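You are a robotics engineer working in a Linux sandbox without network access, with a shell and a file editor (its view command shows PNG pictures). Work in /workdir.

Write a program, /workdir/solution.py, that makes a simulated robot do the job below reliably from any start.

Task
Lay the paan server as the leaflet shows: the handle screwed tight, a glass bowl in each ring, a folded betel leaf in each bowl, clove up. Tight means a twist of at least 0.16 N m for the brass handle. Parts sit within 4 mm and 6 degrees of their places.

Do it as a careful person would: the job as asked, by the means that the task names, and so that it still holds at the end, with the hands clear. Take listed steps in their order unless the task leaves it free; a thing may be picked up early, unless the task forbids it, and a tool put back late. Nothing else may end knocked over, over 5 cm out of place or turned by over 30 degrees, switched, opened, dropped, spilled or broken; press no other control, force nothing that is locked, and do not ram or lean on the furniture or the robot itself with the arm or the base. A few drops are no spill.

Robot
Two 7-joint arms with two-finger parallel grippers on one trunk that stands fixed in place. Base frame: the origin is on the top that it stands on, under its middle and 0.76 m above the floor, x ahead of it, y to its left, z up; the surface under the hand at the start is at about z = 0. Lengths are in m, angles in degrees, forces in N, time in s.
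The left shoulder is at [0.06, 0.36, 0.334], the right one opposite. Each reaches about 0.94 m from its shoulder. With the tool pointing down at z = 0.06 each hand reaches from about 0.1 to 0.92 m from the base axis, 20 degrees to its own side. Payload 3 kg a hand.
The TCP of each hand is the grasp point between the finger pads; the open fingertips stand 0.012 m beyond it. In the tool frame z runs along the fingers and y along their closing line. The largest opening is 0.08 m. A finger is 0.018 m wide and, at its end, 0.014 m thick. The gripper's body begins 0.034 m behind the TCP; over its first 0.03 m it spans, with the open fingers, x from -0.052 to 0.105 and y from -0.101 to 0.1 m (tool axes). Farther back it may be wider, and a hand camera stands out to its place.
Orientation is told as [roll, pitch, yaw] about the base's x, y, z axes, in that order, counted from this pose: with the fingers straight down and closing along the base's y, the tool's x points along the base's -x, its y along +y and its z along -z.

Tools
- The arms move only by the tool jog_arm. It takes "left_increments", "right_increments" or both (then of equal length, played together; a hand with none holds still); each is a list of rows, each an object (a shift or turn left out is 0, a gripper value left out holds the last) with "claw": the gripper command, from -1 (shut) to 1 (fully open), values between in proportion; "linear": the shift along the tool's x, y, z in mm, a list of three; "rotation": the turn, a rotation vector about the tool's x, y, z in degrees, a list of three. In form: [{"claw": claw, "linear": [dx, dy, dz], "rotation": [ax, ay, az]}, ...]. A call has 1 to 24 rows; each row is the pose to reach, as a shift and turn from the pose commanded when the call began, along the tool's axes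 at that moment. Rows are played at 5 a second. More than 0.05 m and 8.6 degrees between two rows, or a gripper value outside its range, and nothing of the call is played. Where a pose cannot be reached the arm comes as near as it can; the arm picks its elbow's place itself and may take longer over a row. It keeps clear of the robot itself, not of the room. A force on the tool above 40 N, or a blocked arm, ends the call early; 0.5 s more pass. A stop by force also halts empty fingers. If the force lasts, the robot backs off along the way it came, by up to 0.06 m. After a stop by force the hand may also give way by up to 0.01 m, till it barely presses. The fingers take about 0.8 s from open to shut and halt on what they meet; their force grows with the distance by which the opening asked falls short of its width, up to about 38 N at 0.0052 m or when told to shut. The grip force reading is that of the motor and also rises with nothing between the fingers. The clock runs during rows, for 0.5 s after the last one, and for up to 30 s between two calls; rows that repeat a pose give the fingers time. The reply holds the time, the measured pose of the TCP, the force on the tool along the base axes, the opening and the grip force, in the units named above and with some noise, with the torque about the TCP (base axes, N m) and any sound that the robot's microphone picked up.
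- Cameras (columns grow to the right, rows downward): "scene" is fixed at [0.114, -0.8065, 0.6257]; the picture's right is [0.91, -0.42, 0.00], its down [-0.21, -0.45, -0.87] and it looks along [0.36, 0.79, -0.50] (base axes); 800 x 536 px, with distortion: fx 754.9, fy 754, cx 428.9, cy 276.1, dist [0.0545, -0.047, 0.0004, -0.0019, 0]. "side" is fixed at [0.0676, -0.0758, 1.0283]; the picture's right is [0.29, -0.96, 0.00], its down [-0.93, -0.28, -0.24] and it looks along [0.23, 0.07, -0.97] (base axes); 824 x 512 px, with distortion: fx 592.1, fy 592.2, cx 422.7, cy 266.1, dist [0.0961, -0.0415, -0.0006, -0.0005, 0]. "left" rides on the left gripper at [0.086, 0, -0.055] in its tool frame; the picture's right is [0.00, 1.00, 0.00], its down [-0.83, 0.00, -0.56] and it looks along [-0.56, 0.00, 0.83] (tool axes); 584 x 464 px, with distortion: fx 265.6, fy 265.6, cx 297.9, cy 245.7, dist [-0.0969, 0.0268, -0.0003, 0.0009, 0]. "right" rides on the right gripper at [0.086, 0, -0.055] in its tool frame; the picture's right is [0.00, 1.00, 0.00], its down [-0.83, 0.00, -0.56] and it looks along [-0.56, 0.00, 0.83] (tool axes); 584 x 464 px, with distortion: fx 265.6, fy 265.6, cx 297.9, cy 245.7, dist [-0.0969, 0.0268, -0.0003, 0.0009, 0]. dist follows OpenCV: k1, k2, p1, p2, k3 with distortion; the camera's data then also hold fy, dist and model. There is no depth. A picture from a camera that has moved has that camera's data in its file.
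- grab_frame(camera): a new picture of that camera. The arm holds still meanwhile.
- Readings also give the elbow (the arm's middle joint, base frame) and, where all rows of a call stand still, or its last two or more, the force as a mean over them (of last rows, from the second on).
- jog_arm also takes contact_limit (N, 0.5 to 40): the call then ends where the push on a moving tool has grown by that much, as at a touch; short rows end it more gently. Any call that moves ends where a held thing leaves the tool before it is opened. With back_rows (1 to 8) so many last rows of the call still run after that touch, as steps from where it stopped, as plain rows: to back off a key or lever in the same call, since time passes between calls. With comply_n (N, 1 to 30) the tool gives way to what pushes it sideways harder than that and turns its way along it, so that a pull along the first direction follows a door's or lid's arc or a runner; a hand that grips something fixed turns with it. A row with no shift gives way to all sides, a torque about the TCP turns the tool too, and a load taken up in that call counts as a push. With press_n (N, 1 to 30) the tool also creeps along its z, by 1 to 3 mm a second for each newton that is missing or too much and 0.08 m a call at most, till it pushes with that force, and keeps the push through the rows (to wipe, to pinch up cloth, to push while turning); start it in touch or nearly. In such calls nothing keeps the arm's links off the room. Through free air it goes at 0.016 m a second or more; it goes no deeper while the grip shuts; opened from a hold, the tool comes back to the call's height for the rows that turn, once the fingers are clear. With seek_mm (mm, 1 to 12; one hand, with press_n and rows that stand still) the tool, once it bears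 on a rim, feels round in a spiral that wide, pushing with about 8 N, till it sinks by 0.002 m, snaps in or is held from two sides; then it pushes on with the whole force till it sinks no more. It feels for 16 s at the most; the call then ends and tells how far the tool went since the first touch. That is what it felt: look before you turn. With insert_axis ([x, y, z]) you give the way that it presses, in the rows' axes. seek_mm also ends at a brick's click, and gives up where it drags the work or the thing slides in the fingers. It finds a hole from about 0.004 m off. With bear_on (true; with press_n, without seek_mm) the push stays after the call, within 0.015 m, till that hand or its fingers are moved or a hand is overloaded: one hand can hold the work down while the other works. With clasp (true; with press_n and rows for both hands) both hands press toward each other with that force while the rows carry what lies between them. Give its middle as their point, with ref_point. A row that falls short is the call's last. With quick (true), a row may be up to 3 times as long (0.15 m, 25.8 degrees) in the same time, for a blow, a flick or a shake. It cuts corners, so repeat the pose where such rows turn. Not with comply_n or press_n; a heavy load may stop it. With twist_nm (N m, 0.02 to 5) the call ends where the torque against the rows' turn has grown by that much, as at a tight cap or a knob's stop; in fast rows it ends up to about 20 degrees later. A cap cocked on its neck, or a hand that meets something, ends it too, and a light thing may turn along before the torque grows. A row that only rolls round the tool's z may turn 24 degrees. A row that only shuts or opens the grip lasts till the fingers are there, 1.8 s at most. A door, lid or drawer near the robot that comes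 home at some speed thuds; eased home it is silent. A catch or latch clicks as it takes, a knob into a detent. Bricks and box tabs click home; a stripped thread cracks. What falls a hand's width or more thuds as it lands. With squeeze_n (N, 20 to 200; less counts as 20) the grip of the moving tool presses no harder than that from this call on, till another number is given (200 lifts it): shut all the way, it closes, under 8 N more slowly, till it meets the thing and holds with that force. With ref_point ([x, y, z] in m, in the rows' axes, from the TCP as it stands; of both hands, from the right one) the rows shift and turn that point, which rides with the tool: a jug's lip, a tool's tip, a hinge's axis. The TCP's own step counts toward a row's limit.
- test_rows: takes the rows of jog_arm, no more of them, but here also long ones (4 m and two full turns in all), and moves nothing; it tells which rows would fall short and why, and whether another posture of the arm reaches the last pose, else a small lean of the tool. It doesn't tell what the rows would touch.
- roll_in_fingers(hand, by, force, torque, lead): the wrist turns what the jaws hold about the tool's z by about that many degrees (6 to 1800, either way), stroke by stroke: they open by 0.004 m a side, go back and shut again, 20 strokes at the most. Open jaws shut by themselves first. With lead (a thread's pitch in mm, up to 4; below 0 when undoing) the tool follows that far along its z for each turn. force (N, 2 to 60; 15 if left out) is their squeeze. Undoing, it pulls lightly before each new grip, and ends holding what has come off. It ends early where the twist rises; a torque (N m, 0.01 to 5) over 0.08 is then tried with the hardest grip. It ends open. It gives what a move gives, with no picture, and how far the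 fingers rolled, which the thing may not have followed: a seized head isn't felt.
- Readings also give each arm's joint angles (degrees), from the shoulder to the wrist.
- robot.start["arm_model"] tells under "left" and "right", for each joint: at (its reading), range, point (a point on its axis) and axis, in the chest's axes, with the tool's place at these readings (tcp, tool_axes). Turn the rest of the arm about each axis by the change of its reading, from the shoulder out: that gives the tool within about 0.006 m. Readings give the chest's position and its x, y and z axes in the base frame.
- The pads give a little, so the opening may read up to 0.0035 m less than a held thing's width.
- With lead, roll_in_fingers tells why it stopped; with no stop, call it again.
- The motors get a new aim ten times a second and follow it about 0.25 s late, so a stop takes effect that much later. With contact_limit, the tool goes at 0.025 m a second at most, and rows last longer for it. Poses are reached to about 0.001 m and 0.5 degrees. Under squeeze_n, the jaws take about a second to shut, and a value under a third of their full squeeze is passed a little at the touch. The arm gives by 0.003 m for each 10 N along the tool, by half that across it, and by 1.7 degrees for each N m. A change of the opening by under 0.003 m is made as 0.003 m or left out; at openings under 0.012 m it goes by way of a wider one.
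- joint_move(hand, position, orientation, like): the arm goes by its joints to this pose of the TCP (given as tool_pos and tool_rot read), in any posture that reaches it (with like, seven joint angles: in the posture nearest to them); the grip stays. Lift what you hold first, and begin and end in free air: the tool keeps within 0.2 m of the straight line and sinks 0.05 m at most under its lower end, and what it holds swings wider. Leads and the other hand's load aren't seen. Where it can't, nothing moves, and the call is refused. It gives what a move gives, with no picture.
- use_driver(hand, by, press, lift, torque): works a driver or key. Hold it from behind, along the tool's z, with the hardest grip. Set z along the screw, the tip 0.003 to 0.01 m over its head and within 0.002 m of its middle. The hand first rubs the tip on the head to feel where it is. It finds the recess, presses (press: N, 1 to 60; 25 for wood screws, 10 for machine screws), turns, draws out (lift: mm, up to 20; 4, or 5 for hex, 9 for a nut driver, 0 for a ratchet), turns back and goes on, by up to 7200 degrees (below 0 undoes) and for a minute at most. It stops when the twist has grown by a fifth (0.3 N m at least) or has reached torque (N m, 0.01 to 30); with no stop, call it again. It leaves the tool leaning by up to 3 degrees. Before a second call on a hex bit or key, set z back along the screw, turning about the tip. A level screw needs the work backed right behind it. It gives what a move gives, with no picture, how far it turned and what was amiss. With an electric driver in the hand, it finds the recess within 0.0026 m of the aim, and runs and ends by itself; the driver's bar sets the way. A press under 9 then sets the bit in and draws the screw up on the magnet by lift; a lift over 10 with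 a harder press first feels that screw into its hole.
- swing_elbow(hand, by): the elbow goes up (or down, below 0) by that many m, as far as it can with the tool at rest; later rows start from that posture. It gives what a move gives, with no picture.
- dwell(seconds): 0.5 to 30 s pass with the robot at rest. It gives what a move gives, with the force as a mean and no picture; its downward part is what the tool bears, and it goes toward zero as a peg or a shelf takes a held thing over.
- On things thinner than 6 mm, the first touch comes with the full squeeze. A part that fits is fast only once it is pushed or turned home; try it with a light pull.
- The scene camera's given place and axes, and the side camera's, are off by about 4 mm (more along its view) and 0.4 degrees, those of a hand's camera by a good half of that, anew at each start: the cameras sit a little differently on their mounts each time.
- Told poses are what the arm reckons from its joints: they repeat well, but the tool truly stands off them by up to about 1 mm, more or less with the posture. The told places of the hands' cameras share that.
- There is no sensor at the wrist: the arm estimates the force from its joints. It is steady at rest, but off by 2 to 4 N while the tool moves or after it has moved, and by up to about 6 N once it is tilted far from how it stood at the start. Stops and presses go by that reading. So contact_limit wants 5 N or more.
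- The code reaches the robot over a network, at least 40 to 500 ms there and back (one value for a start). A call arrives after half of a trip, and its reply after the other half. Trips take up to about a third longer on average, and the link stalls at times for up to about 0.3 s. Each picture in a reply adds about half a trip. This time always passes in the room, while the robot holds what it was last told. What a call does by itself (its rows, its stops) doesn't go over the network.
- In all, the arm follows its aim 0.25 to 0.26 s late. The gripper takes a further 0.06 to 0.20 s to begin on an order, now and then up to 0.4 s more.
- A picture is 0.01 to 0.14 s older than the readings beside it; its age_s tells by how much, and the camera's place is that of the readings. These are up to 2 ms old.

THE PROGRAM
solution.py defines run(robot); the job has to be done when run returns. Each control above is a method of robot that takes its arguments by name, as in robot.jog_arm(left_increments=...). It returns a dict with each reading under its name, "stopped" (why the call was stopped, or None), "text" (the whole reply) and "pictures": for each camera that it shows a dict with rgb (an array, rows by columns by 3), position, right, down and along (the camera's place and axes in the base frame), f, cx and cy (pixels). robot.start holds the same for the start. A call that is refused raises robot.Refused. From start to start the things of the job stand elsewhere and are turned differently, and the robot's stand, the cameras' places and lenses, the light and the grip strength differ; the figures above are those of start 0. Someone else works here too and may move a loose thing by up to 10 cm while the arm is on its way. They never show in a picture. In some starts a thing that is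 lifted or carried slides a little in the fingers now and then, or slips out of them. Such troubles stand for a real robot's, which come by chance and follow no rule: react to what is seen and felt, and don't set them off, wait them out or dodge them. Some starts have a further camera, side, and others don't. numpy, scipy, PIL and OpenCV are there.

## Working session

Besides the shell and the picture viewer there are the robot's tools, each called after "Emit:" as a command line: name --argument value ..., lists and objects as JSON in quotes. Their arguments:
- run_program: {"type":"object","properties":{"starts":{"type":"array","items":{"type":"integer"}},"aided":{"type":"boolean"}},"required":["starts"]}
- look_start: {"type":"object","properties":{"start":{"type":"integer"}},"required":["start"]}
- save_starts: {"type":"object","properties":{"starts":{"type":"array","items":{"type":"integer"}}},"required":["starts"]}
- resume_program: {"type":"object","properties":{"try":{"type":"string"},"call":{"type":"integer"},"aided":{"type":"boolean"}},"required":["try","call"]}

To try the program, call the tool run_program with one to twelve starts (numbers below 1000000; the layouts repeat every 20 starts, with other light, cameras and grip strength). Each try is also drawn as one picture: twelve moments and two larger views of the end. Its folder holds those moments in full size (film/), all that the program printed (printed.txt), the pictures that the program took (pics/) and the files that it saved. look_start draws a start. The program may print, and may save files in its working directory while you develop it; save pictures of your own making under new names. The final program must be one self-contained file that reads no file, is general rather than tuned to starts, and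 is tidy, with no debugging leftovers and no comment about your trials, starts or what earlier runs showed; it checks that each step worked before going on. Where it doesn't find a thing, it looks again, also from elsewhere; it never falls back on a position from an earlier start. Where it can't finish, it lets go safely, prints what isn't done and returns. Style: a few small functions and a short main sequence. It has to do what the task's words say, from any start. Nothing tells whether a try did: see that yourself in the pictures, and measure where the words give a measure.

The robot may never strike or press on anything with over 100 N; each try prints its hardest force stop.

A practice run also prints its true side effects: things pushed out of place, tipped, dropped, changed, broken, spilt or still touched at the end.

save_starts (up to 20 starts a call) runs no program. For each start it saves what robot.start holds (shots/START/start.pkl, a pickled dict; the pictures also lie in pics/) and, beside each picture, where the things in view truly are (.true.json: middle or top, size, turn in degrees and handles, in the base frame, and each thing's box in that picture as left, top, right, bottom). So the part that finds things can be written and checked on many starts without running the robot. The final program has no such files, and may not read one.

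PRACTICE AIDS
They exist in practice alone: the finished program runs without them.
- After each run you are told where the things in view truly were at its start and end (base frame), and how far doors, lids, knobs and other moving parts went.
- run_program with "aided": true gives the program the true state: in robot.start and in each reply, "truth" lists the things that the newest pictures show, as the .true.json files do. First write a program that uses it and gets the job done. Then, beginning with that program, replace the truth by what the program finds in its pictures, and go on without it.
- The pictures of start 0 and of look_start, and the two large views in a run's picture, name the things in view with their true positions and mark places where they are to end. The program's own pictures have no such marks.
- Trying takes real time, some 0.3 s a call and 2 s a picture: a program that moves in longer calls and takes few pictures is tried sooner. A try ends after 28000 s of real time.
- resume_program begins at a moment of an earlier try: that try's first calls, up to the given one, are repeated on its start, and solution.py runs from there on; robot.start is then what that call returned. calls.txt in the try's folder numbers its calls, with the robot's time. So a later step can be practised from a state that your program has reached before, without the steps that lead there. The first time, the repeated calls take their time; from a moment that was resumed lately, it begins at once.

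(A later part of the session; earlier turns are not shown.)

Emit:
run_program --starts '[1,3,5,6,7,8,10,12,13,14,15,19]' --aided true

```text
start 1: the program ran to its end; ended at 107 s after 67 calls; force stops 0; side effects: none; picture: runs/009_start1/film.png
truly, at the start (base frame, m): paan server middle [0.255, 0.005, 0.016], turned -90.0 degrees; glass serving bowl middle [0.187, 0.2, 0.035], turned -90.0 degrees; folded betel leaf middle [0.13, -0.153, 0.015], turned 174.0 degrees; glass serving bowl middle [0.305, 0.2, 0.035], turned -50.0 degrees; folded betel leaf middle [0.269, -0.183, 0.02], turned -18.0 degrees; glass serving bowl middle [0.423, 0.2, 0.035], turned -10.0 degrees; folded betel leaf middle [0.344, -0.192, 0.02], turned 29.0 degrees; brass handle middle [0.42, -0.188, 0.071], turned -90.0 degrees; leaflet middle [0.593, -0.03, 0.133], turned -90.0 degrees; lid middle [0.55, -0.43, 0.093], turned -102.0 degrees; steel cup of cardamom pods middle [0.365, -0.385, 0.02], turned -90.0 degrees; steel cup of fennel seeds middle [0.33, -0.3, 0.02], turned -90.0 degrees; glass bowl middle [0.623, 0.257, 0.027], turned -6.0 degrees; steel cup of rock sugar middle [0.42, -0.305, 0.02], turned -90.0 degrees; honey jar middle [0.55, -0.43, 0.048], turned -102.0 degrees; rolled betel leaf piece middle [0.618, 0.276, 0.011], its own corners [[0.605, 0.269, 0.007], [0.604, 0.27, 0.009], [0.629, 0.287, 0.017], [0.631, 0.284, 0.013]], 37% lying open
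truly, at the end (base frame, m): paan server middle [0.255, 0.005, 0.016], turned -90.0 degrees; glass serving bowl middle [0.187, 0.2, 0.035], turned -90.0 degrees; folded betel leaf middle [0.13, -0.153, 0.015], turned 174.0 degrees; glass serving bowl middle [0.305, 0.2, 0.035], turned -50.0 degrees; folded betel leaf middle [0.269, -0.183, 0.02], turned -18.0 degrees; glass serving bowl middle [0.423, 0.2, 0.035], turned -10.0 degrees; folded betel leaf middle [0.344, -0.192, 0.02], turned 29.0 degrees; brass handle middle [0.42, -0.188, 0.071], turned -90.0 degrees; steel cup of rock sugar middle [0.42, -0.305, 0.02], turned -90.0 degrees; leaf board middle [0.305, -0.188, 0.01], turned -90.0 degrees; steel cup of fennel seeds middle [0.33, -0.3, 0.02], turned -90.0 degrees; leaflet middle [0.593, -0.03, 0.133], turned -90.0 degrees; steel cup of cardamom pods middle [0.365, -0.385, 0.02], turned -90.0 degrees; lid middle [0.55, -0.43, 0.093], turned -102.0 degrees; honey jar middle [0.55, -0.43, 0.048], turned -102.0 degrees; napkin middle [0.26, 0.635, 0.002], its own corners [[0.183, 0.703, 0.001], [0.182, 0.697, 0.002], [0.187, 0.698, 0.003], [0.189, 0.7, 0.004]], 27% lying open
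   test: left hand would fall short: row 4 (row 4: the arm would meet the other arm; short by 0.021 m and 8.0 degrees; another posture of the arm reaches the last pose)
skip leaf left 0.0 [-82.4    0.52   0.1   90.17]
joints [13.3, -47.3, -46.5, 142.8, -33.3, 76.4, 6.4] [54.7, -8.4, -30.7, 156.2, -7.9, 31.1, 31.0]

start 3: the program ran to its end; ended at 94 s after 64 calls; force stops 0; side effects: none; picture: runs/009_start3/film.png
truly, at the start (base frame, m): paan server middle [0.305, 0.105, 0.016], turned -90.0 degrees; glass serving bowl middle [0.237, 0.3, 0.035], turned -90.0 degrees; folded betel leaf middle [0.214, -0.122, 0.02], turned 50.0 degrees; glass serving bowl middle [0.355, 0.3, 0.035], turned -50.0 degrees; folded betel leaf middle [0.322, -0.044, 0.02], turned 79.0 degrees; glass serving bowl middle [0.473, 0.3, 0.035], turned -10.0 degrees; folded betel leaf middle [0.507, -0.023, 0.016], turned -8.0 degrees; brass handle middle [0.47, -0.088, 0.071], turned -90.0 degrees; lid middle [0.6, -0.33, 0.093], turned -102.0 degrees; leaflet middle [0.648, 0.041, 0.133], turned -92.0 degrees; honey jar middle [0.6, -0.33, 0.048], turned -102.0 degrees; steel cup of rock sugar middle [0.47, -0.205, 0.02], turned -90.0 degrees; steel cup of cardamom pods middle [0.415, -0.285, 0.02], turned -90.0 degrees; steel cup of fennel seeds middle [0.38, -0.2, 0.02], turned -90.0 degrees; glass bowl middle [0.64, 0.348, 0.027], turned 20.0 degrees; folded betel leaf piece middle [0.635, 0.347, 0.011], its own corners [[0.633, 0.332, 0.011], [0.632, 0.333, 0.014], [0.643, 0.362, 0.017], [0.646, 0.363, 0.016]], 52% lying open
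truly, at the end (base frame, m): paan server middle [0.305, 0.105, 0.016], turned -90.0 degrees; glass serving bowl middle [0.237, 0.3, 0.035], turned -90.0 degrees; folded betel leaf middle [0.276, -0.104, 0.02], turned 53.0 degrees; glass serving bowl middle [0.355, 0.3, 0.035], turned -50.0 degrees; folded betel leaf middle [0.322, -0.044, 0.02], turned 79.0 degrees; glass serving bowl middle [0.473, 0.3, 0.035], turned -10.0 degrees; folded betel leaf middle [0.507, -0.023, 0.016], turned -8.0 degrees; brass handle middle [0.47, -0.088, 0.071], turned -90.0 degrees; steel cup of rock sugar middle [0.47, -0.205, 0.02], turned -90.0 degrees; leaf board middle [0.355, -0.088, 0.01], turned -90.0 degrees; steel cup of fennel seeds middle [0.38, -0.2, 0.02], turned -90.0 degrees; leaflet middle [0.648, 0.041, 0.133], turned -92.0 degrees; steel cup of cardamom pods middle [0.415, -0.285, 0.02], turned -90.0 degrees; lid middle [0.6, -0.33, 0.093], turned -102.0 degrees; honey jar middle [0.6, -0.33, 0.048], turned -102.0 degrees; fresh betel leaf middle [0.399, 0.544, 0.005], its own corners [[0.341, 0.561, 0.004], [0.356, 0.502, 0.006], [0.412, 0.512, 0.005], [0.395, 0.579, 0.004]], 100% lying open
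joints [-24.3, -31.9, -16.6, 144.3, -9.3, 66.9, -14.9] [20.2, 6.3, 13.1, 138.8, -2.3, 35.3, 35.3]

start 5: the program ran to its end; ended at 131 s after 65 calls; force stops 0; side effects: none; picture: runs/009_start5/film.png
truly, at the start (base frame, m): paan server middle [0.305, 0.155, 0.016], turned -90.0 degrees; glass serving bowl middle [0.237, 0.35, 0.035], turned -90.0 degrees; folded betel leaf middle [0.268, -0.064, 0.02], turned -45.0 degrees; glass serving bowl middle [0.355, 0.35, 0.035], turned -50.0 degrees; folded betel leaf middle [0.465, 0.027, 0.017], turned -108.0 degrees; glass serving bowl middle [0.473, 0.35, 0.035], turned -10.0 degrees; folded betel leaf middle [0.393, -0.052, 0.02], turned 150.0 degrees; brass handle middle [0.47, -0.038, 0.071], turned -90.0 degrees; lid middle [0.6, -0.28, 0.093], turned -102.0 degrees; leaflet middle [0.645, 0.136, 0.133], turned -89.0 degrees; steel cup of rock sugar middle [0.47, -0.155, 0.02], turned -90.0 degrees; honey jar middle [0.6, -0.28, 0.048], turned -102.0 degrees; steel cup of cardamom pods middle [0.415, -0.235, 0.02], turned -90.0 degrees; steel cup of fennel seeds middle [0.38, -0.15, 0.02], turned -90.0 degrees; glass bowl middle [0.688, 0.412, 0.027], turned 0.0 degrees; folded betel leaf piece middle [0.683, 0.412, 0.011], its own corners [[0.676, 0.399, 0.011], [0.676, 0.4, 0.014], [0.696, 0.424, 0.017], [0.699, 0.424, 0.016]], 51% lying open
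truly, at the end (base frame, m): paan server middle [0.305, 0.155, 0.016], turned -90.0 degrees; glass serving bowl middle [0.237, 0.35, 0.035], turned -90.0 degrees; folded betel leaf middle [0.268, -0.064, 0.02], turned -45.0 degrees; glass serving bowl middle [0.355, 0.35, 0.035], turned -50.0 degrees; folded betel leaf middle [0.465, 0.027, 0.017], turned -108.0 degrees; glass serving bowl middle [0.473, 0.35, 0.035], turned -10.0 degrees; folded betel leaf middle [0.393, -0.052, 0.02], turned 150.0 degrees; brass handle middle [0.47, -0.038, 0.071], turned -90.0 degrees; steel cup of rock sugar middle [0.47, -0.155, 0.02], turned -90.0 degrees; leaf board middle [0.355, -0.038, 0.01], turned -90.0 degrees; steel cup of fennel seeds middle [0.38, -0.15, 0.02], turned -90.0 degrees; leaflet middle [0.645, 0.136, 0.133], turned -89.0 degrees; steel cup of cardamom pods middle [0.415, -0.235, 0.02], turned -90.0 degrees; lid middle [0.6, -0.28, 0.093], turned -102.0 degrees; honey jar middle [0.6, -0.28, 0.048], turned -102.0 degrees; fresh betel leaf middle [0.399, 0.594, 0.005], its own corners [[0.341, 0.611, 0.004], [0.356, 0.552, 0.006], [0.412, 0.562, 0.005], [0.395, 0.629, 0.004]], 100% lying open
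   test: right hand would fall short: row 6 (row 6: the arm would meet the robot's body; short by 0.007 m and 0.0 degrees; no clear posture reaches the last pose from here; it does with the tool turned by [2.0, 14.0, 3.0] degrees about the
skip bowlhover right 0.15 [ 7.5670e+01  6.9000e-01  1.0000e-01 -1.2949e+02]
joints [-29.5, -31.4, -11.9, 144.5, -6.7, 66.5, -17.2] [20.4, 10.7, 17.6, 132.9, -5.7, 36.8, 41.9]

start 6: the program ran to its end; ended at 90 s after 63 calls; force stops 0; side effects: none; picture: runs/009_start6/film.png
truly, at the start (base frame, m): paan server middle [0.295, 0.004, 0.016], turned -89.0 degrees; glass serving bowl middle [0.187, 0.2, 0.035], turned -90.0 degrees; folded betel leaf middle [0.152, -0.255, 0.015], turned -40.0 degrees; glass serving bowl middle [0.305, 0.2, 0.035], turned -50.0 degrees; folded betel leaf middle [0.27, -0.198, 0.02], turned 86.0 degrees; glass serving bowl middle [0.423, 0.2, 0.035], turned -10.0 degrees; folded betel leaf middle [0.351, -0.215, 0.02], turned -28.0 degrees; brass handle middle [0.42, -0.188, 0.071], turned -90.0 degrees; lid middle [0.55, -0.43, 0.093], turned -102.0 degrees; leaflet middle [0.593, -0.03, 0.133], turned -90.0 degrees; honey jar middle [0.55, -0.43, 0.048], turned -102.0 degrees; lid middle [0.51, -0.6, 0.059], turned -12.0 degrees; food box middle [0.51, -0.6, 0.03], turned -12.0 degrees; steel cup of cardamom pods middle [0.365, -0.385, 0.02], turned -90.0 degrees; steel cup of rock sugar middle [0.42, -0.305, 0.02], turned -90.0 degrees; leaf board middle [0.305, -0.188, 0.01], turned -90.0 degrees
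truly, at the end (base frame, m): paan server middle [0.295, 0.004, 0.016], turned -89.0 degrees; glass serving bowl middle [0.187, 0.2, 0.035], turned -90.0 degrees; folded betel leaf middle [0.152, -0.255, 0.015], turned -40.0 degrees; glass serving bowl middle [0.305, 0.2, 0.035], turned -50.0 degrees; folded betel leaf middle [0.27, -0.198, 0.02], turned 86.0 degrees; glass serving bowl middle [0.423, 0.2, 0.035], turned -10.0 degrees; folded betel leaf middle [0.351, -0.215, 0.02], turned -28.0 degrees; brass handle middle [0.42, -0.188, 0.071], turned -90.0 degrees; steel cup of rock sugar middle [0.42, -0.305, 0.02], turned -90.0 degrees; leaf board middle [0.305, -0.188, 0.01], turned -90.0 degrees; steel cup of fennel seeds middle [0.33, -0.3, 0.02], turned -90.0 degrees; leaflet middle [0.593, -0.03, 0.133], turned -90.0 degrees; steel cup of cardamom pods middle [0.365, -0.385, 0.02], turned -90.0 degrees; lid middle [0.55, -0.43, 0.093], turned -102.0 degrees; honey jar middle [0.55, -0.43, 0.048], turned -102.0 degrees; water jug middle [0.59, 0.61, 0.105], turned -125.0 degrees
   test: left hand would fall short: row 4, 5 (row 4: the arm would meet the other arm; short by 0.098 m and 26.0 degrees; no clear posture reaches the last pose from here)
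skip leaf left 0.0 [-81.64   0.62   0.1   90.15]
   test: left hand would fall short: row 4, 5 (row 4: the arm would meet the other arm; short by 0.061 m and 1.0 degrees; no clear posture reaches the last pose from here; it does with the tool turned by [-30.0, -4.0, -2.0] degrees about t
skip leaf left 0.0 [-81.35   0.62   0.1   -0.15]
   test: left hand would fall short: row 4, 5 (row 4: the arm would meet the other arm; short by 0.022 m and 1.0 degrees; no clear posture reaches the last pose from here; it does with the tool turned by [-15.0, -1.0, 2.0] degrees about th
skip leafhover left 0.0 [-8.149e+01  6.200e-01  6.000e-02 -3.510e+00]
joints [12.0, -46.2, -45.7, 142.8, -32.5, 75.7, 5.4] [12.2, -7.5, 13.9, 155.9, 3.7, 31.7, 22.8]

start 7: the program ran to its end; ended at 92 s after 65 calls; force stops 0; side effects: none; picture: runs/009_start7/film.png
truly, at the start (base frame, m): paan server middle [0.305, 0.055, 0.016], turned -90.0 degrees; glass serving bowl middle [0.199, 0.244, 0.035], turned -87.0 degrees; folded betel leaf middle [0.242, -0.148, 0.02], turned -65.0 degrees; glass serving bowl middle [0.317, 0.25, 0.035], turned -47.0 degrees; folded betel leaf middle [0.319, -0.133, 0.02], turned -18.0 degrees; glass serving bowl middle [0.434, 0.256, 0.035], turned -7.0 degrees; folded betel leaf middle [0.459, -0.077, 0.018], turned -38.0 degrees; brass handle middle [0.47, -0.138, 0.071], turned -90.0 degrees; lid middle [0.6, -0.38, 0.093], turned -102.0 degrees; leaflet middle [0.638, -0.016, 0.133], turned -91.0 degrees; honey jar middle [0.6, -0.38, 0.048], turned -102.0 degrees; lid middle [0.56, -0.55, 0.059], turned -12.0 degrees; steel cup of cardamom pods middle [0.415, -0.335, 0.02], turned -90.0 degrees; steel cup of rock sugar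 middle [0.47, -0.255, 0.02], turned -90.0 degrees; food box middle [0.56, -0.55, 0.03], turned -12.0 degrees; steel cup of fennel seeds middle [0.38, -0.25, 0.02], turned -90.0 degrees
truly, at the end (base frame, m): paan server middle [0.305, 0.055, 0.016], turned -90.0 degrees; glass serving bowl middle [0.199, 0.244, 0.035], turned -87.0 degrees; folded betel leaf middle [0.242, -0.148, 0.02], turned -65.0 degrees; glass serving bowl middle [0.317, 0.25, 0.035], turned -47.0 degrees; folded betel leaf middle [0.319, -0.133, 0.02], turned -18.0 degrees; glass serving bowl middle [0.434, 0.256, 0.035], turned -7.0 degrees; folded betel leaf middle [0.459, -0.077, 0.018], turned -38.0 degrees; brass handle middle [0.47, -0.138, 0.071], turned -90.0 degrees; steel cup of rock sugar middle [0.47, -0.255, 0.02], turned -90.0 degrees; leaf board middle [0.355, -0.138, 0.01], turned -90.0 degrees; steel cup of fennel seeds middle [0.38, -0.25, 0.02], turned -90.0 degrees; leaflet middle [0.638, -0.016, 0.133], turned -91.0 degrees; steel cup of cardamom pods middle [0.415, -0.335, 0.02], turned -90.0 degrees; lid middle [0.6, -0.38, 0.093], turned -102.0 degrees; honey jar middle [0.6, -0.38, 0.048], turned -102.0 degrees; napkin middle [0.31, 0.685, 0.002], its own corners [[0.233, 0.753, 0.001], [0.232, 0.747, 0.002], [0.237, 0.748, 0.003], [0.239, 0.75, 0.004]], 27% lying open
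joints [-22.2, -32.1, -18.4, 144.4, -10.5, 66.8, -13.9] [43.3, 2.7, -14.8, 143.8, 1.3, 33.6, 27.3]

start 8: the program ran to its end; ended at 101 s after 67 calls; force stops 0; side effects: none; picture: runs/009_start8/film.png
truly, at the start (base frame, m): paan server middle [0.305, -0.045, 0.016], turned -90.0 degrees; glass serving bowl middle [0.237, 0.15, 0.035], turned -90.0 degrees; folded betel leaf middle [0.25, -0.269, 0.02], turned -75.0 degrees; glass serving bowl middle [0.355, 0.149, 0.035], turned -50.0 degrees; folded betel leaf middle [0.269, -0.201, 0.02], turned 153.0 degrees; glass serving bowl middle [0.473, 0.148, 0.035], turned -10.0 degrees; folded betel leaf middle [0.403, -0.269, 0.02], turned -7.0 degrees; brass handle middle [0.47, -0.238, 0.071], turned -90.0 degrees; leaflet middle [0.643, -0.08, 0.133], turned -90.0 degrees; lid middle [0.6, -0.48, 0.093], turned -102.0 degrees; steel cup of cardamom pods middle [0.415, -0.435, 0.02], turned -90.0 degrees; honey jar middle [0.6, -0.48, 0.048], turned -102.0 degrees; lid middle [0.56, -0.65, 0.059], turned -12.0 degrees; steel cup of rock sugar middle [0.47, -0.355, 0.02], turned -90.0 degrees; steel cup of fennel seeds middle [0.38, -0.35, 0.02], turned -90.0 degrees; leaf board middle [0.355, -0.238, 0.01], turned -90.0 degrees
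truly, at the end (base frame, m): paan server middle [0.305, -0.045, 0.016], turned -90.0 degrees; glass serving bowl middle [0.237, 0.15, 0.035], turned -90.0 degrees; folded betel leaf middle [0.25, -0.269, 0.02], turned -75.0 degrees; glass serving bowl middle [0.355, 0.149, 0.035], turned -50.0 degrees; folded betel leaf middle [0.269, -0.201, 0.02], turned 153.0 degrees; glass serving bowl middle [0.473, 0.148, 0.035], turned -10.0 degrees; folded betel leaf middle [0.403, -0.269, 0.02], turned -7.0 degrees; brass handle middle [0.47, -0.238, 0.071], turned -90.0 degrees; steel cup of rock sugar middle [0.47, -0.355, 0.02], turned -90.0 degrees; leaf board middle [0.355, -0.238, 0.01], turned -90.0 degrees; steel cup of fennel seeds middle [0.38, -0.35, 0.02], turned -90.0 degrees; leaflet middle [0.643, -0.08, 0.133], turned -90.0 degrees; steel cup of cardamom pods middle [0.415, -0.435, 0.02], turned -90.0 degrees; lid middle [0.6, -0.48, 0.093], turned -102.0 degrees; honey jar middle [0.6, -0.48, 0.048], turned -102.0 degrees; lid middle [0.56, -0.65, 0.059], turned -12.0 degrees
   test: left hand would fall short: row 3, 4, 5 (row 3: the arm would meet the other arm; short by 0.0 m and 16.0 degrees; another posture of the arm reaches the last pose)
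skip leaf left 0.0 [-73.04   0.66   0.11  -0.14]
joints [-15.0, -34.1, -24.6, 144.4, -14.4, 67.8, -10.1] [10.4, -2.8, 6.3, 150.7, 0.5, 32.3, 15.9]

start 10: the program ran to its end; ended at 102 s after 66 calls; force stops 0; side effects: none; picture: runs/009_start10/film.png
truly, at the start (base frame, m): paan server middle [0.305, 0.155, 0.016], turned -90.0 degrees; glass serving bowl middle [0.237, 0.35, 0.035], turned -90.0 degrees; folded betel leaf middle [0.199, -0.08, 0.02], turned -104.0 degrees; glass serving bowl middle [0.355, 0.35, 0.035], turned -50.0 degrees; folded betel leaf middle [0.309, -0.015, 0.02], turned 87.0 degrees; glass serving bowl middle [0.473, 0.35, 0.035], turned -10.0 degrees; folded betel leaf middle [0.182, -0.004, 0.015], turned -132.0 degrees; brass handle middle [0.472, -0.035, 0.071], turned -91.0 degrees; glass bowl middle [0.664, 0.402, 0.027], turned -1.0 degrees; folded betel leaf piece middle [0.659, 0.403, 0.011], its own corners [[0.652, 0.39, 0.011], [0.651, 0.391, 0.014], [0.672, 0.414, 0.017], [0.675, 0.414, 0.016]], 53% lying open; steel tumbler middle [0.615, 0.515, 0.049], turned -90.0 degrees; rolled betel leaf piece middle [0.658, 0.421, 0.011], its own corners [[0.646, 0.413, 0.007], [0.644, 0.414, 0.009], [0.668, 0.433, 0.017], [0.671, 0.43, 0.013]], 37% lying open; dark betel leaf piece middle [0.667, 0.403, 0.006], its own corners [[0.657, 0.386, 0.006], [0.646, 0.397, 0.006], [0.671, 0.42, 0.006], [0.685, 0.399, 0.007]], 100% lying open; pale betel leaf piece middle [0.672, 0.391, 0.005], its own corners [[0.666, 0.386, 0.005], [0.665, 0.389, 0.005], [0.676, 0.398, 0.005], [0.679, 0.396, 0.006]], 100% lying open; pointed betel leaf piece middle [0.673, 0.416, 0.009], its own corners [[0.661, 0.397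, 0.005], [0.648, 0.413, 0.006], [0.692, 0.419, 0.018], [0.693, 0.418, 0.017]], 100% lying open; lid middle [0.6, -0.28, 0.093], turned -102.0 degrees
truly, at the end (base frame, m): paan server middle [0.305, 0.155, 0.016], turned -90.0 degrees; glass serving bowl middle [0.237, 0.35, 0.035], turned -90.0 degrees; folded betel leaf middle [0.199, -0.08, 0.02], turned -104.0 degrees; glass serving bowl middle [0.355, 0.35, 0.035], turned -50.0 degrees; folded betel leaf middle [0.309, -0.015, 0.02], turned 87.0 degrees; glass serving bowl middle [0.473, 0.35, 0.035], turned -10.0 degrees; folded betel leaf middle [0.182, -0.004, 0.015], turned -132.0 degrees; brass handle middle [0.472, -0.035, 0.071], turned -91.0 degrees; steel cup of rock sugar middle [0.47, -0.155, 0.02], turned -90.0 degrees; leaf board middle [0.357, -0.033, 0.01], turned -91.0 degrees; steel cup of fennel seeds middle [0.38, -0.15, 0.02], turned -90.0 degrees; leaflet middle [0.65, 0.108, 0.133], turned -91.0 degrees; steel cup of cardamom pods middle [0.415, -0.235, 0.02], turned -90.0 degrees; lid middle [0.6, -0.28, 0.093], turned -102.0 degrees; honey jar middle [0.6, -0.28, 0.048], turned -102.0 degrees; fresh betel leaf middle [0.399, 0.594, 0.005], its own corners [[0.341, 0.611, 0.004], [0.356, 0.552, 0.006], [0.412, 0.562, 0.005], [0.395, 0.629, 0.004]], 100% lying open
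   test: right hand would fall short: row 4, 5, 6, 7 (row 4: the arm would meet the other arm; short by 0.006 m and 3.0 degrees; no clear posture reaches the last pose from here; it does with the tool turned by [29.0, 8.0, 5.0] degrees abo
skip bowlhover right 0.86 [ 7.6930e+01  6.9000e-01  1.0000e-01 -1.5084e+02]
joints [-35.0, -30.9, -7.1, 144.7, -3.8, 66.1, -19.6] [33.1, 10.8, 5.1, 132.1, -1.7, 37.2, 39.2]

start 12: the program ran to its end; ended at 121 s after 68 calls; force stops 0; side effects: none; picture: runs/009_start12/film.png
truly, at the start (base frame, m): paan server middle [0.32, 0.054, 0.016], turned -89.0 degrees; glass serving bowl middle [0.237, 0.25, 0.035], turned -90.0 degrees; folded betel leaf middle [0.181, -0.143, 0.015], turned -122.0 degrees; glass serving bowl middle [0.355, 0.25, 0.035], turned -50.0 degrees; folded betel leaf middle [0.264, -0.117, 0.02], turned 109.0 degrees; glass serving bowl middle [0.473, 0.25, 0.035], turned -10.0 degrees; folded betel leaf middle [0.347, -0.141, 0.02], turned -135.0 degrees; brass handle middle [0.47, -0.138, 0.071], turned -90.0 degrees; lid middle [0.6, -0.38, 0.093], turned -102.0 degrees; leaflet middle [0.645, 0.037, 0.133], turned -89.0 degrees; honey jar middle [0.6, -0.38, 0.048], turned -102.0 degrees; steel cup of rock sugar middle [0.47, -0.255, 0.02], turned -90.0 degrees; steel cup of cardamom pods middle [0.415, -0.335, 0.02], turned -90.0 degrees; steel cup of fennel seeds middle [0.38, -0.25, 0.02], turned -90.0 degrees; lid middle [0.56, -0.55, 0.059], turned -12.0 degrees; food box middle [0.56, -0.55, 0.03], turned -12.0 degrees
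truly, at the end (base frame, m): paan server middle [0.32, 0.054, 0.016], turned -89.0 degrees; glass serving bowl middle [0.237, 0.25, 0.035], turned -90.0 degrees; folded betel leaf middle [0.181, -0.143, 0.015], turned -122.0 degrees; glass serving bowl middle [0.355, 0.25, 0.035], turned -50.0 degrees; folded betel leaf middle [0.264, -0.117, 0.02], turned 109.0 degrees; glass serving bowl middle [0.473, 0.25, 0.035], turned -10.0 degrees; folded betel leaf middle [0.347, -0.141, 0.02], turned -135.0 degrees; brass handle middle [0.47, -0.138, 0.071], turned -90.0 degrees; steel cup of rock sugar middle [0.47, -0.255, 0.02], turned -90.0 degrees; leaf board middle [0.355, -0.138, 0.01], turned -90.0 degrees; steel cup of fennel seeds middle [0.38, -0.25, 0.02], turned -90.0 degrees; steel cup of cardamom pods middle [0.415, -0.335, 0.02], turned -90.0 degrees; leaflet middle [0.645, 0.037, 0.133], turned -89.0 degrees; lid middle [0.6, -0.38, 0.093], turned -102.0 degrees; honey jar middle [0.6, -0.38, 0.048], turned -102.0 degrees; napkin middle [0.31, 0.685, 0.002], its own corners [[0.233, 0.753, 0.001], [0.232, 0.747, 0.002], [0.237, 0.748, 0.003], [0.239, 0.75, 0.004]], 27% lying open
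joints [-14.9, -34.0, -24.8, 144.4, -14.6, 67.8, -10.1] [17.7, 2.5, 10.7, 143.8, -0.6, 33.9, 29.0]

start 13: the program ran to its end; ended at 84 s after 59 calls; force stops 0; side effects: none; picture: runs/009_start13/film.png
truly, at the start (base frame, m): paan server middle [0.255, 0.005, 0.016], turned -90.0 degrees; glass serving bowl middle [0.187, 0.2, 0.035], turned -90.0 degrees; folded betel leaf middle [0.14, -0.244, 0.018], turned 49.0 degrees; glass serving bowl middle [0.305, 0.2, 0.035], turned -50.0 degrees; folded betel leaf middle [0.433, -0.048, 0.012], turned 155.0 degrees; glass serving bowl middle [0.423, 0.2, 0.035], turned -10.0 degrees; folded betel leaf middle [0.329, -0.189, 0.02], turned 29.0 degrees; brass handle middle [0.405, -0.185, 0.071], turned -90.0 degrees; leaflet middle [0.603, -0.031, 0.133], turned -90.0 degrees; lid middle [0.55, -0.43, 0.093], turned -102.0 degrees; honey jar middle [0.55, -0.43, 0.048], turned -102.0 degrees; glass bowl middle [0.635, 0.262, 0.027], turned -1.0 degrees; steel cup of cardamom pods middle [0.365, -0.385, 0.02], turned -90.0 degrees; steel cup of rock sugar middle [0.42, -0.305, 0.02], turned -90.0 degrees; pale betel leaf piece middle [0.645, 0.249, 0.005], its own corners [[0.638, 0.246, 0.005], [0.638, 0.249, 0.005], [0.651, 0.254, 0.005], [0.653, 0.252, 0.006]], 100% lying open; folded betel leaf piece middle [0.63, 0.262, 0.011], its own corners [[0.623, 0.25, 0.011], [0.622, 0.251, 0.014], [0.643, 0.274, 0.017], [0.646, 0.273, 0.016]], 52% lying open
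truly, at the end (base frame, m): paan server middle [0.255, 0.005, 0.016], turned -90.0 degrees; glass serving bowl middle [0.187, 0.2, 0.035], turned -90.0 degrees; folded betel leaf middle [0.14, -0.244, 0.018], turned 49.0 degrees; glass serving bowl middle [0.305, 0.2, 0.035], turned -50.0 degrees; folded betel leaf middle [0.433, -0.048, 0.012], turned 155.0 degrees; glass serving bowl middle [0.423, 0.2, 0.035], turned -10.0 degrees; folded betel leaf middle [0.329, -0.189, 0.02], turned 29.0 degrees; brass handle middle [0.405, -0.185, 0.071], turned -90.0 degrees; steel cup of rock sugar middle [0.42, -0.305, 0.02], turned -90.0 degrees; leaf board middle [0.29, -0.185, 0.01], turned -90.0 degrees; steel cup of fennel seeds middle [0.33, -0.3, 0.02], turned -90.0 degrees; steel cup of cardamom pods middle [0.365, -0.385, 0.02], turned -90.0 degrees; leaflet middle [0.603, -0.031, 0.133], turned -90.0 degrees; lid middle [0.55, -0.43, 0.093], turned -102.0 degrees; honey jar middle [0.55, -0.43, 0.048], turned -102.0 degrees; water jug middle [0.59, 0.61, 0.105], turned -125.0 degrees
   test: left hand would fall short: row 4, 5 (row 4: the arm would meet the other arm; short by 0.093 m and 28.0 degrees; no clear posture reaches the last pose from here)
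skip leaf left 0.0 [-82.61   0.61   0.1   90.15]
   test: left hand would fall short: row 4, 5 (row 4: the arm would meet the other arm; short by 0.064 m and 2.0 degrees; no clear posture reaches the last pose from here; it does with the tool turned by [-30.0, -4.0, -2.0] degrees about t
skip leaf left 0.0 [-82.32   0.61   0.1   -0.15]
   test: left hand would fall short: row 4, 5 (row 4: the arm would meet the other arm; short by 0.022 m and 3.0 degrees; no clear posture reaches the last pose from here; it does with the tool turned by [-14.0, -5.0, 3.0] degrees about th
skip leafhover left 0.0 [-8.246e+01  6.100e-01  6.000e-02 -3.354e+01]
joints [4.1, -40.5, -40.2, 143.2, -26.1, 72.0, 0.1] [8.0, -9.9, 20.2, 158.6, 6.8, 30.6, 22.1]

start 14: the program ran to its end; ended at 85 s after 61 calls; force stops 0; side effects: none; picture: runs/009_start14/film.png
truly, at the start (base frame, m): paan server middle [0.255, 0.005, 0.016], turned -90.0 degrees; glass serving bowl middle [0.157, 0.201, 0.035], turned -5.0 degrees; folded betel leaf middle [0.194, -0.222, 0.02], turned -87.0 degrees; glass serving bowl middle [0.305, 0.2, 0.035], turned -50.0 degrees; folded betel leaf middle [0.263, -0.217, 0.02], turned 47.0 degrees; glass serving bowl middle [0.423, 0.2, 0.035], turned -10.0 degrees; folded betel leaf middle [0.334, -0.191, 0.02], turned 31.0 degrees; brass handle middle [0.41, -0.184, 0.071], turned -88.0 degrees; leaflet middle [0.602, -0.027, 0.133], turned -90.0 degrees; lid middle [0.55, -0.43, 0.093], turned -102.0 degrees; lid middle [0.51, -0.6, 0.059], turned -12.0 degrees; honey jar middle [0.55, -0.43, 0.048], turned -102.0 degrees; food box middle [0.51, -0.6, 0.03], turned -12.0 degrees; steel cup of cardamom pods middle [0.365, -0.385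, 0.02], turned -90.0 degrees; steel cup of rock sugar middle [0.42, -0.305, 0.02], turned -90.0 degrees; side plate middle [0.26, -0.585, 0.01], turned -90.0 degrees
truly, at the end (base frame, m): paan server middle [0.255, 0.005, 0.016], turned -90.0 degrees; glass serving bowl middle [0.157, 0.201, 0.035], turned -5.0 degrees; folded betel leaf middle [0.194, -0.222, 0.02], turned -87.0 degrees; glass serving bowl middle [0.305, 0.2, 0.035], turned -50.0 degrees; folded betel leaf middle [0.263, -0.217, 0.02], turned 47.0 degrees; glass serving bowl middle [0.423, 0.2, 0.035], turned -10.0 degrees; folded betel leaf middle [0.334, -0.191, 0.02], turned 31.0 degrees; brass handle middle [0.41, -0.184, 0.071], turned -88.0 degrees; steel cup of rock sugar middle [0.42, -0.305, 0.02], turned -90.0 degrees; leaf board middle [0.296, -0.188, 0.01], turned -88.0 degrees; steel cup of fennel seeds middle [0.33, -0.3, 0.02], turned -90.0 degrees; steel cup of cardamom pods middle [0.365, -0.385, 0.02], turned -90.0 degrees; leaflet middle [0.602, -0.027, 0.133], turned -90.0 degrees; lid middle [0.55, -0.43, 0.093], turned -102.0 degrees; honey jar middle [0.55, -0.43, 0.048], turned -102.0 degrees; napkin middle [0.26, 0.635, 0.002], its own corners [[0.183, 0.703, 0.001], [0.182, 0.697, 0.002], [0.187, 0.698, 0.003], [0.189, 0.7, 0.004]], 27% lying open
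   test: left hand would fall short: row 4, 5 (row 4: the arm would meet the other arm; short by 0.05 m and 19.0 degrees; no clear posture reaches the last pose from here; it does with the tool turned by [-13.0, 8.0, 1.0] degrees about the
skip leaf left 0.0 [-77.17   0.6    0.11  90.15]
   test: left hand would fall short: row 3, 4 (row 3: the arm would meet the other arm; short by 0.008 m and 0.0 degrees; no clear posture reaches the last pose from here; it does with the tool turned by [8.0, 13.0, 1.0] degrees about the 
skip leaf left 0.0 [-76.87   0.6    0.11  -0.15]
   test: left hand would fall short: row 3, 4, 5 (row 3: the arm would meet the other arm; short by 0.018 m and 24.0 degrees; another posture of the arm reaches the last pose)
skip leaf left 0.0 [-70.75   0.61   0.11  90.15]
joints [20.5, -53.0, -50.8, 141.9, -39.0, 80.3, 11.4] [17.3, -8.8, 9.9, 157.5, 2.5, 31.1, 25.1]

start 15: the program ran to its end; ended at 118 s after 65 calls; force stops 0; side effects: none; picture: runs/009_start15/film.png
truly, at the start (base frame, m): paan server middle [0.305, 0.005, 0.016], turned -90.0 degrees; glass serving bowl middle [0.237, 0.2, 0.035], turned -90.0 degrees; folded betel leaf middle [0.218, -0.174, 0.02], turned 69.0 degrees; glass serving bowl middle [0.355, 0.2, 0.035], turned -50.0 degrees; folded betel leaf middle [0.322, -0.156, 0.02], turned -60.0 degrees; glass serving bowl middle [0.473, 0.2, 0.035], turned -10.0 degrees; folded betel leaf middle [0.49, -0.131, 0.02], turned 104.0 degrees; brass handle middle [0.475, -0.182, 0.071], turned -88.0 degrees; lid middle [0.6, -0.43, 0.093], turned -102.0 degrees; steel cup of cardamom pods middle [0.415, -0.385, 0.02], turned -90.0 degrees; steel cup of rock sugar middle [0.47, -0.305,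 0.02], turned -90.0 degrees; honey jar middle [0.6, -0.43, 0.048], turned -102.0 degrees; steel cup of fennel seeds middle [0.38, -0.3, 0.02], turned -90.0 degrees; leaflet middle [0.653, -0.045, 0.133], turned -91.0 degrees; lid middle [0.56, -0.6, 0.059], turned -12.0 degrees; glass bowl middle [0.699, 0.26, 0.027], turned 1.0 degrees
truly, at the end (base frame, m): paan server middle [0.305, 0.005, 0.016], turned -90.0 degrees; glass serving bowl middle [0.237, 0.2, 0.035], turned -90.0 degrees; folded betel leaf middle [0.218, -0.174, 0.02], turned 69.0 degrees; glass serving bowl middle [0.355, 0.2, 0.035], turned -50.0 degrees; folded betel leaf middle [0.322, -0.156, 0.02], turned -60.0 degrees; glass serving bowl middle [0.473, 0.2, 0.035], turned -10.0 degrees; folded betel leaf middle [0.49, -0.131, 0.02], turned 104.0 degrees; brass handle middle [0.475, -0.182, 0.071], turned -88.0 degrees; steel cup of rock sugar middle [0.47, -0.305, 0.02], turned -90.0 degrees; leaf board middle [0.36, -0.187, 0.01], turned -88.0 degrees; steel cup of fennel seeds middle [0.38, -0.3, 0.02], turned -90.0 degrees; leaflet middle [0.653, -0.045, 0.133], turned -91.0 degrees; steel cup of cardamom pods middle [0.415, -0.385, 0.02], turned -90.0 degrees; lid middle [0.6, -0.43, 0.093], turned -102.0 degrees; honey jar middle [0.6, -0.43, 0.048], turned -102.0 degrees; napkin middle [0.31, 0.635, 0.002], its own corners [[0.233, 0.703, 0.001], [0.232, 0.697, 0.002], [0.237, 0.698, 0.003], [0.239, 0.7, 0.004]], 27% lying open
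joints [-14.4, -34.3, -25.1, 144.6, -15.1, 67.7, -9.5] [5.3, 0.7, 17.9, 146.4, -1.1, 32.9, 24.3]

start 19: the program ran to its end; ended at 103 s after 65 calls; force stops 0; side effects: none; picture: runs/009_start19/film.png
truly, at the start (base frame, m): paan server middle [0.305, 0.105, 0.016], turned -90.0 degrees; glass serving bowl middle [0.237, 0.3, 0.035], turned -90.0 degrees; folded betel leaf middle [0.207, -0.123, 0.02], turned -171.0 degrees; glass serving bowl middle [0.355, 0.3, 0.035], turned -50.0 degrees; folded betel leaf middle [0.312, -0.053, 0.02], turned -160.0 degrees; glass serving bowl middle [0.485, 0.264, 0.035], turned 92.0 degrees; folded betel leaf middle [0.405, -0.067, 0.02], turned 177.0 degrees; brass handle middle [0.466, -0.08, 0.071], turned -90.0 degrees; lid middle [0.6, -0.33, 0.093], turned -102.0 degrees; honey jar middle [0.6, -0.33, 0.048], turned -102.0 degrees; steel cup of rock sugar middle [0.47, -0.205, 0.02], turned -90.0 degrees; steel cup of cardamom pods middle [0.415, -0.285, 0.02], turned -90.0 degrees; steel cup of fennel seeds middle [0.38, -0.2, 0.02], turned -90.0 degrees; lid middle [0.56, -0.5, 0.059], turned -12.0 degrees; glass bowl middle [0.684, 0.347, 0.027], turned -3.0 degrees; leaflet middle [0.643, 0.07, 0.133], turned -90.0 degrees
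truly, at the end (base frame, m): paan server middle [0.305, 0.105, 0.016], turned -90.0 degrees; glass serving bowl middle [0.237, 0.3, 0.035], turned -90.0 degrees; folded betel leaf middle [0.207, -0.123, 0.02], turned -171.0 degrees; glass serving bowl middle [0.355, 0.3, 0.035], turned -50.0 degrees; folded betel leaf middle [0.312, -0.053, 0.02], turned -160.0 degrees; glass serving bowl middle [0.485, 0.264, 0.035], turned 92.0 degrees; folded betel leaf middle [0.405, -0.067, 0.02], turned 177.0 degrees; brass handle middle [0.466, -0.08, 0.071], turned -90.0 degrees; steel cup of rock sugar middle [0.47, -0.205, 0.02], turned -90.0 degrees; leaf board middle [0.351, -0.081, 0.01], turned -90.0 degrees; steel cup of fennel seeds middle [0.38, -0.2, 0.02], turned -90.0 degrees; leaflet middle [0.643, 0.07, 0.133], turned -90.0 degrees; steel cup of cardamom pods middle [0.415, -0.285, 0.02], turned -90.0 degrees; lid middle [0.6, -0.33, 0.093], turned -102.0 degrees; honey jar middle [0.6, -0.33, 0.048], turned -102.0 degrees; fresh betel leaf middle [0.399, 0.544, 0.005], its own corners [[0.341, 0.561, 0.004], [0.356, 0.502, 0.006], [0.412, 0.512, 0.005], [0.395, 0.579, 0.004]], 100% lying open
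joints [-36.0, -31.0, -6.3, 144.8, -3.5, 65.9, -19.8] [13.8, 6.6, 20.6, 138.8, -4.2, 34.8, 37.7]
```

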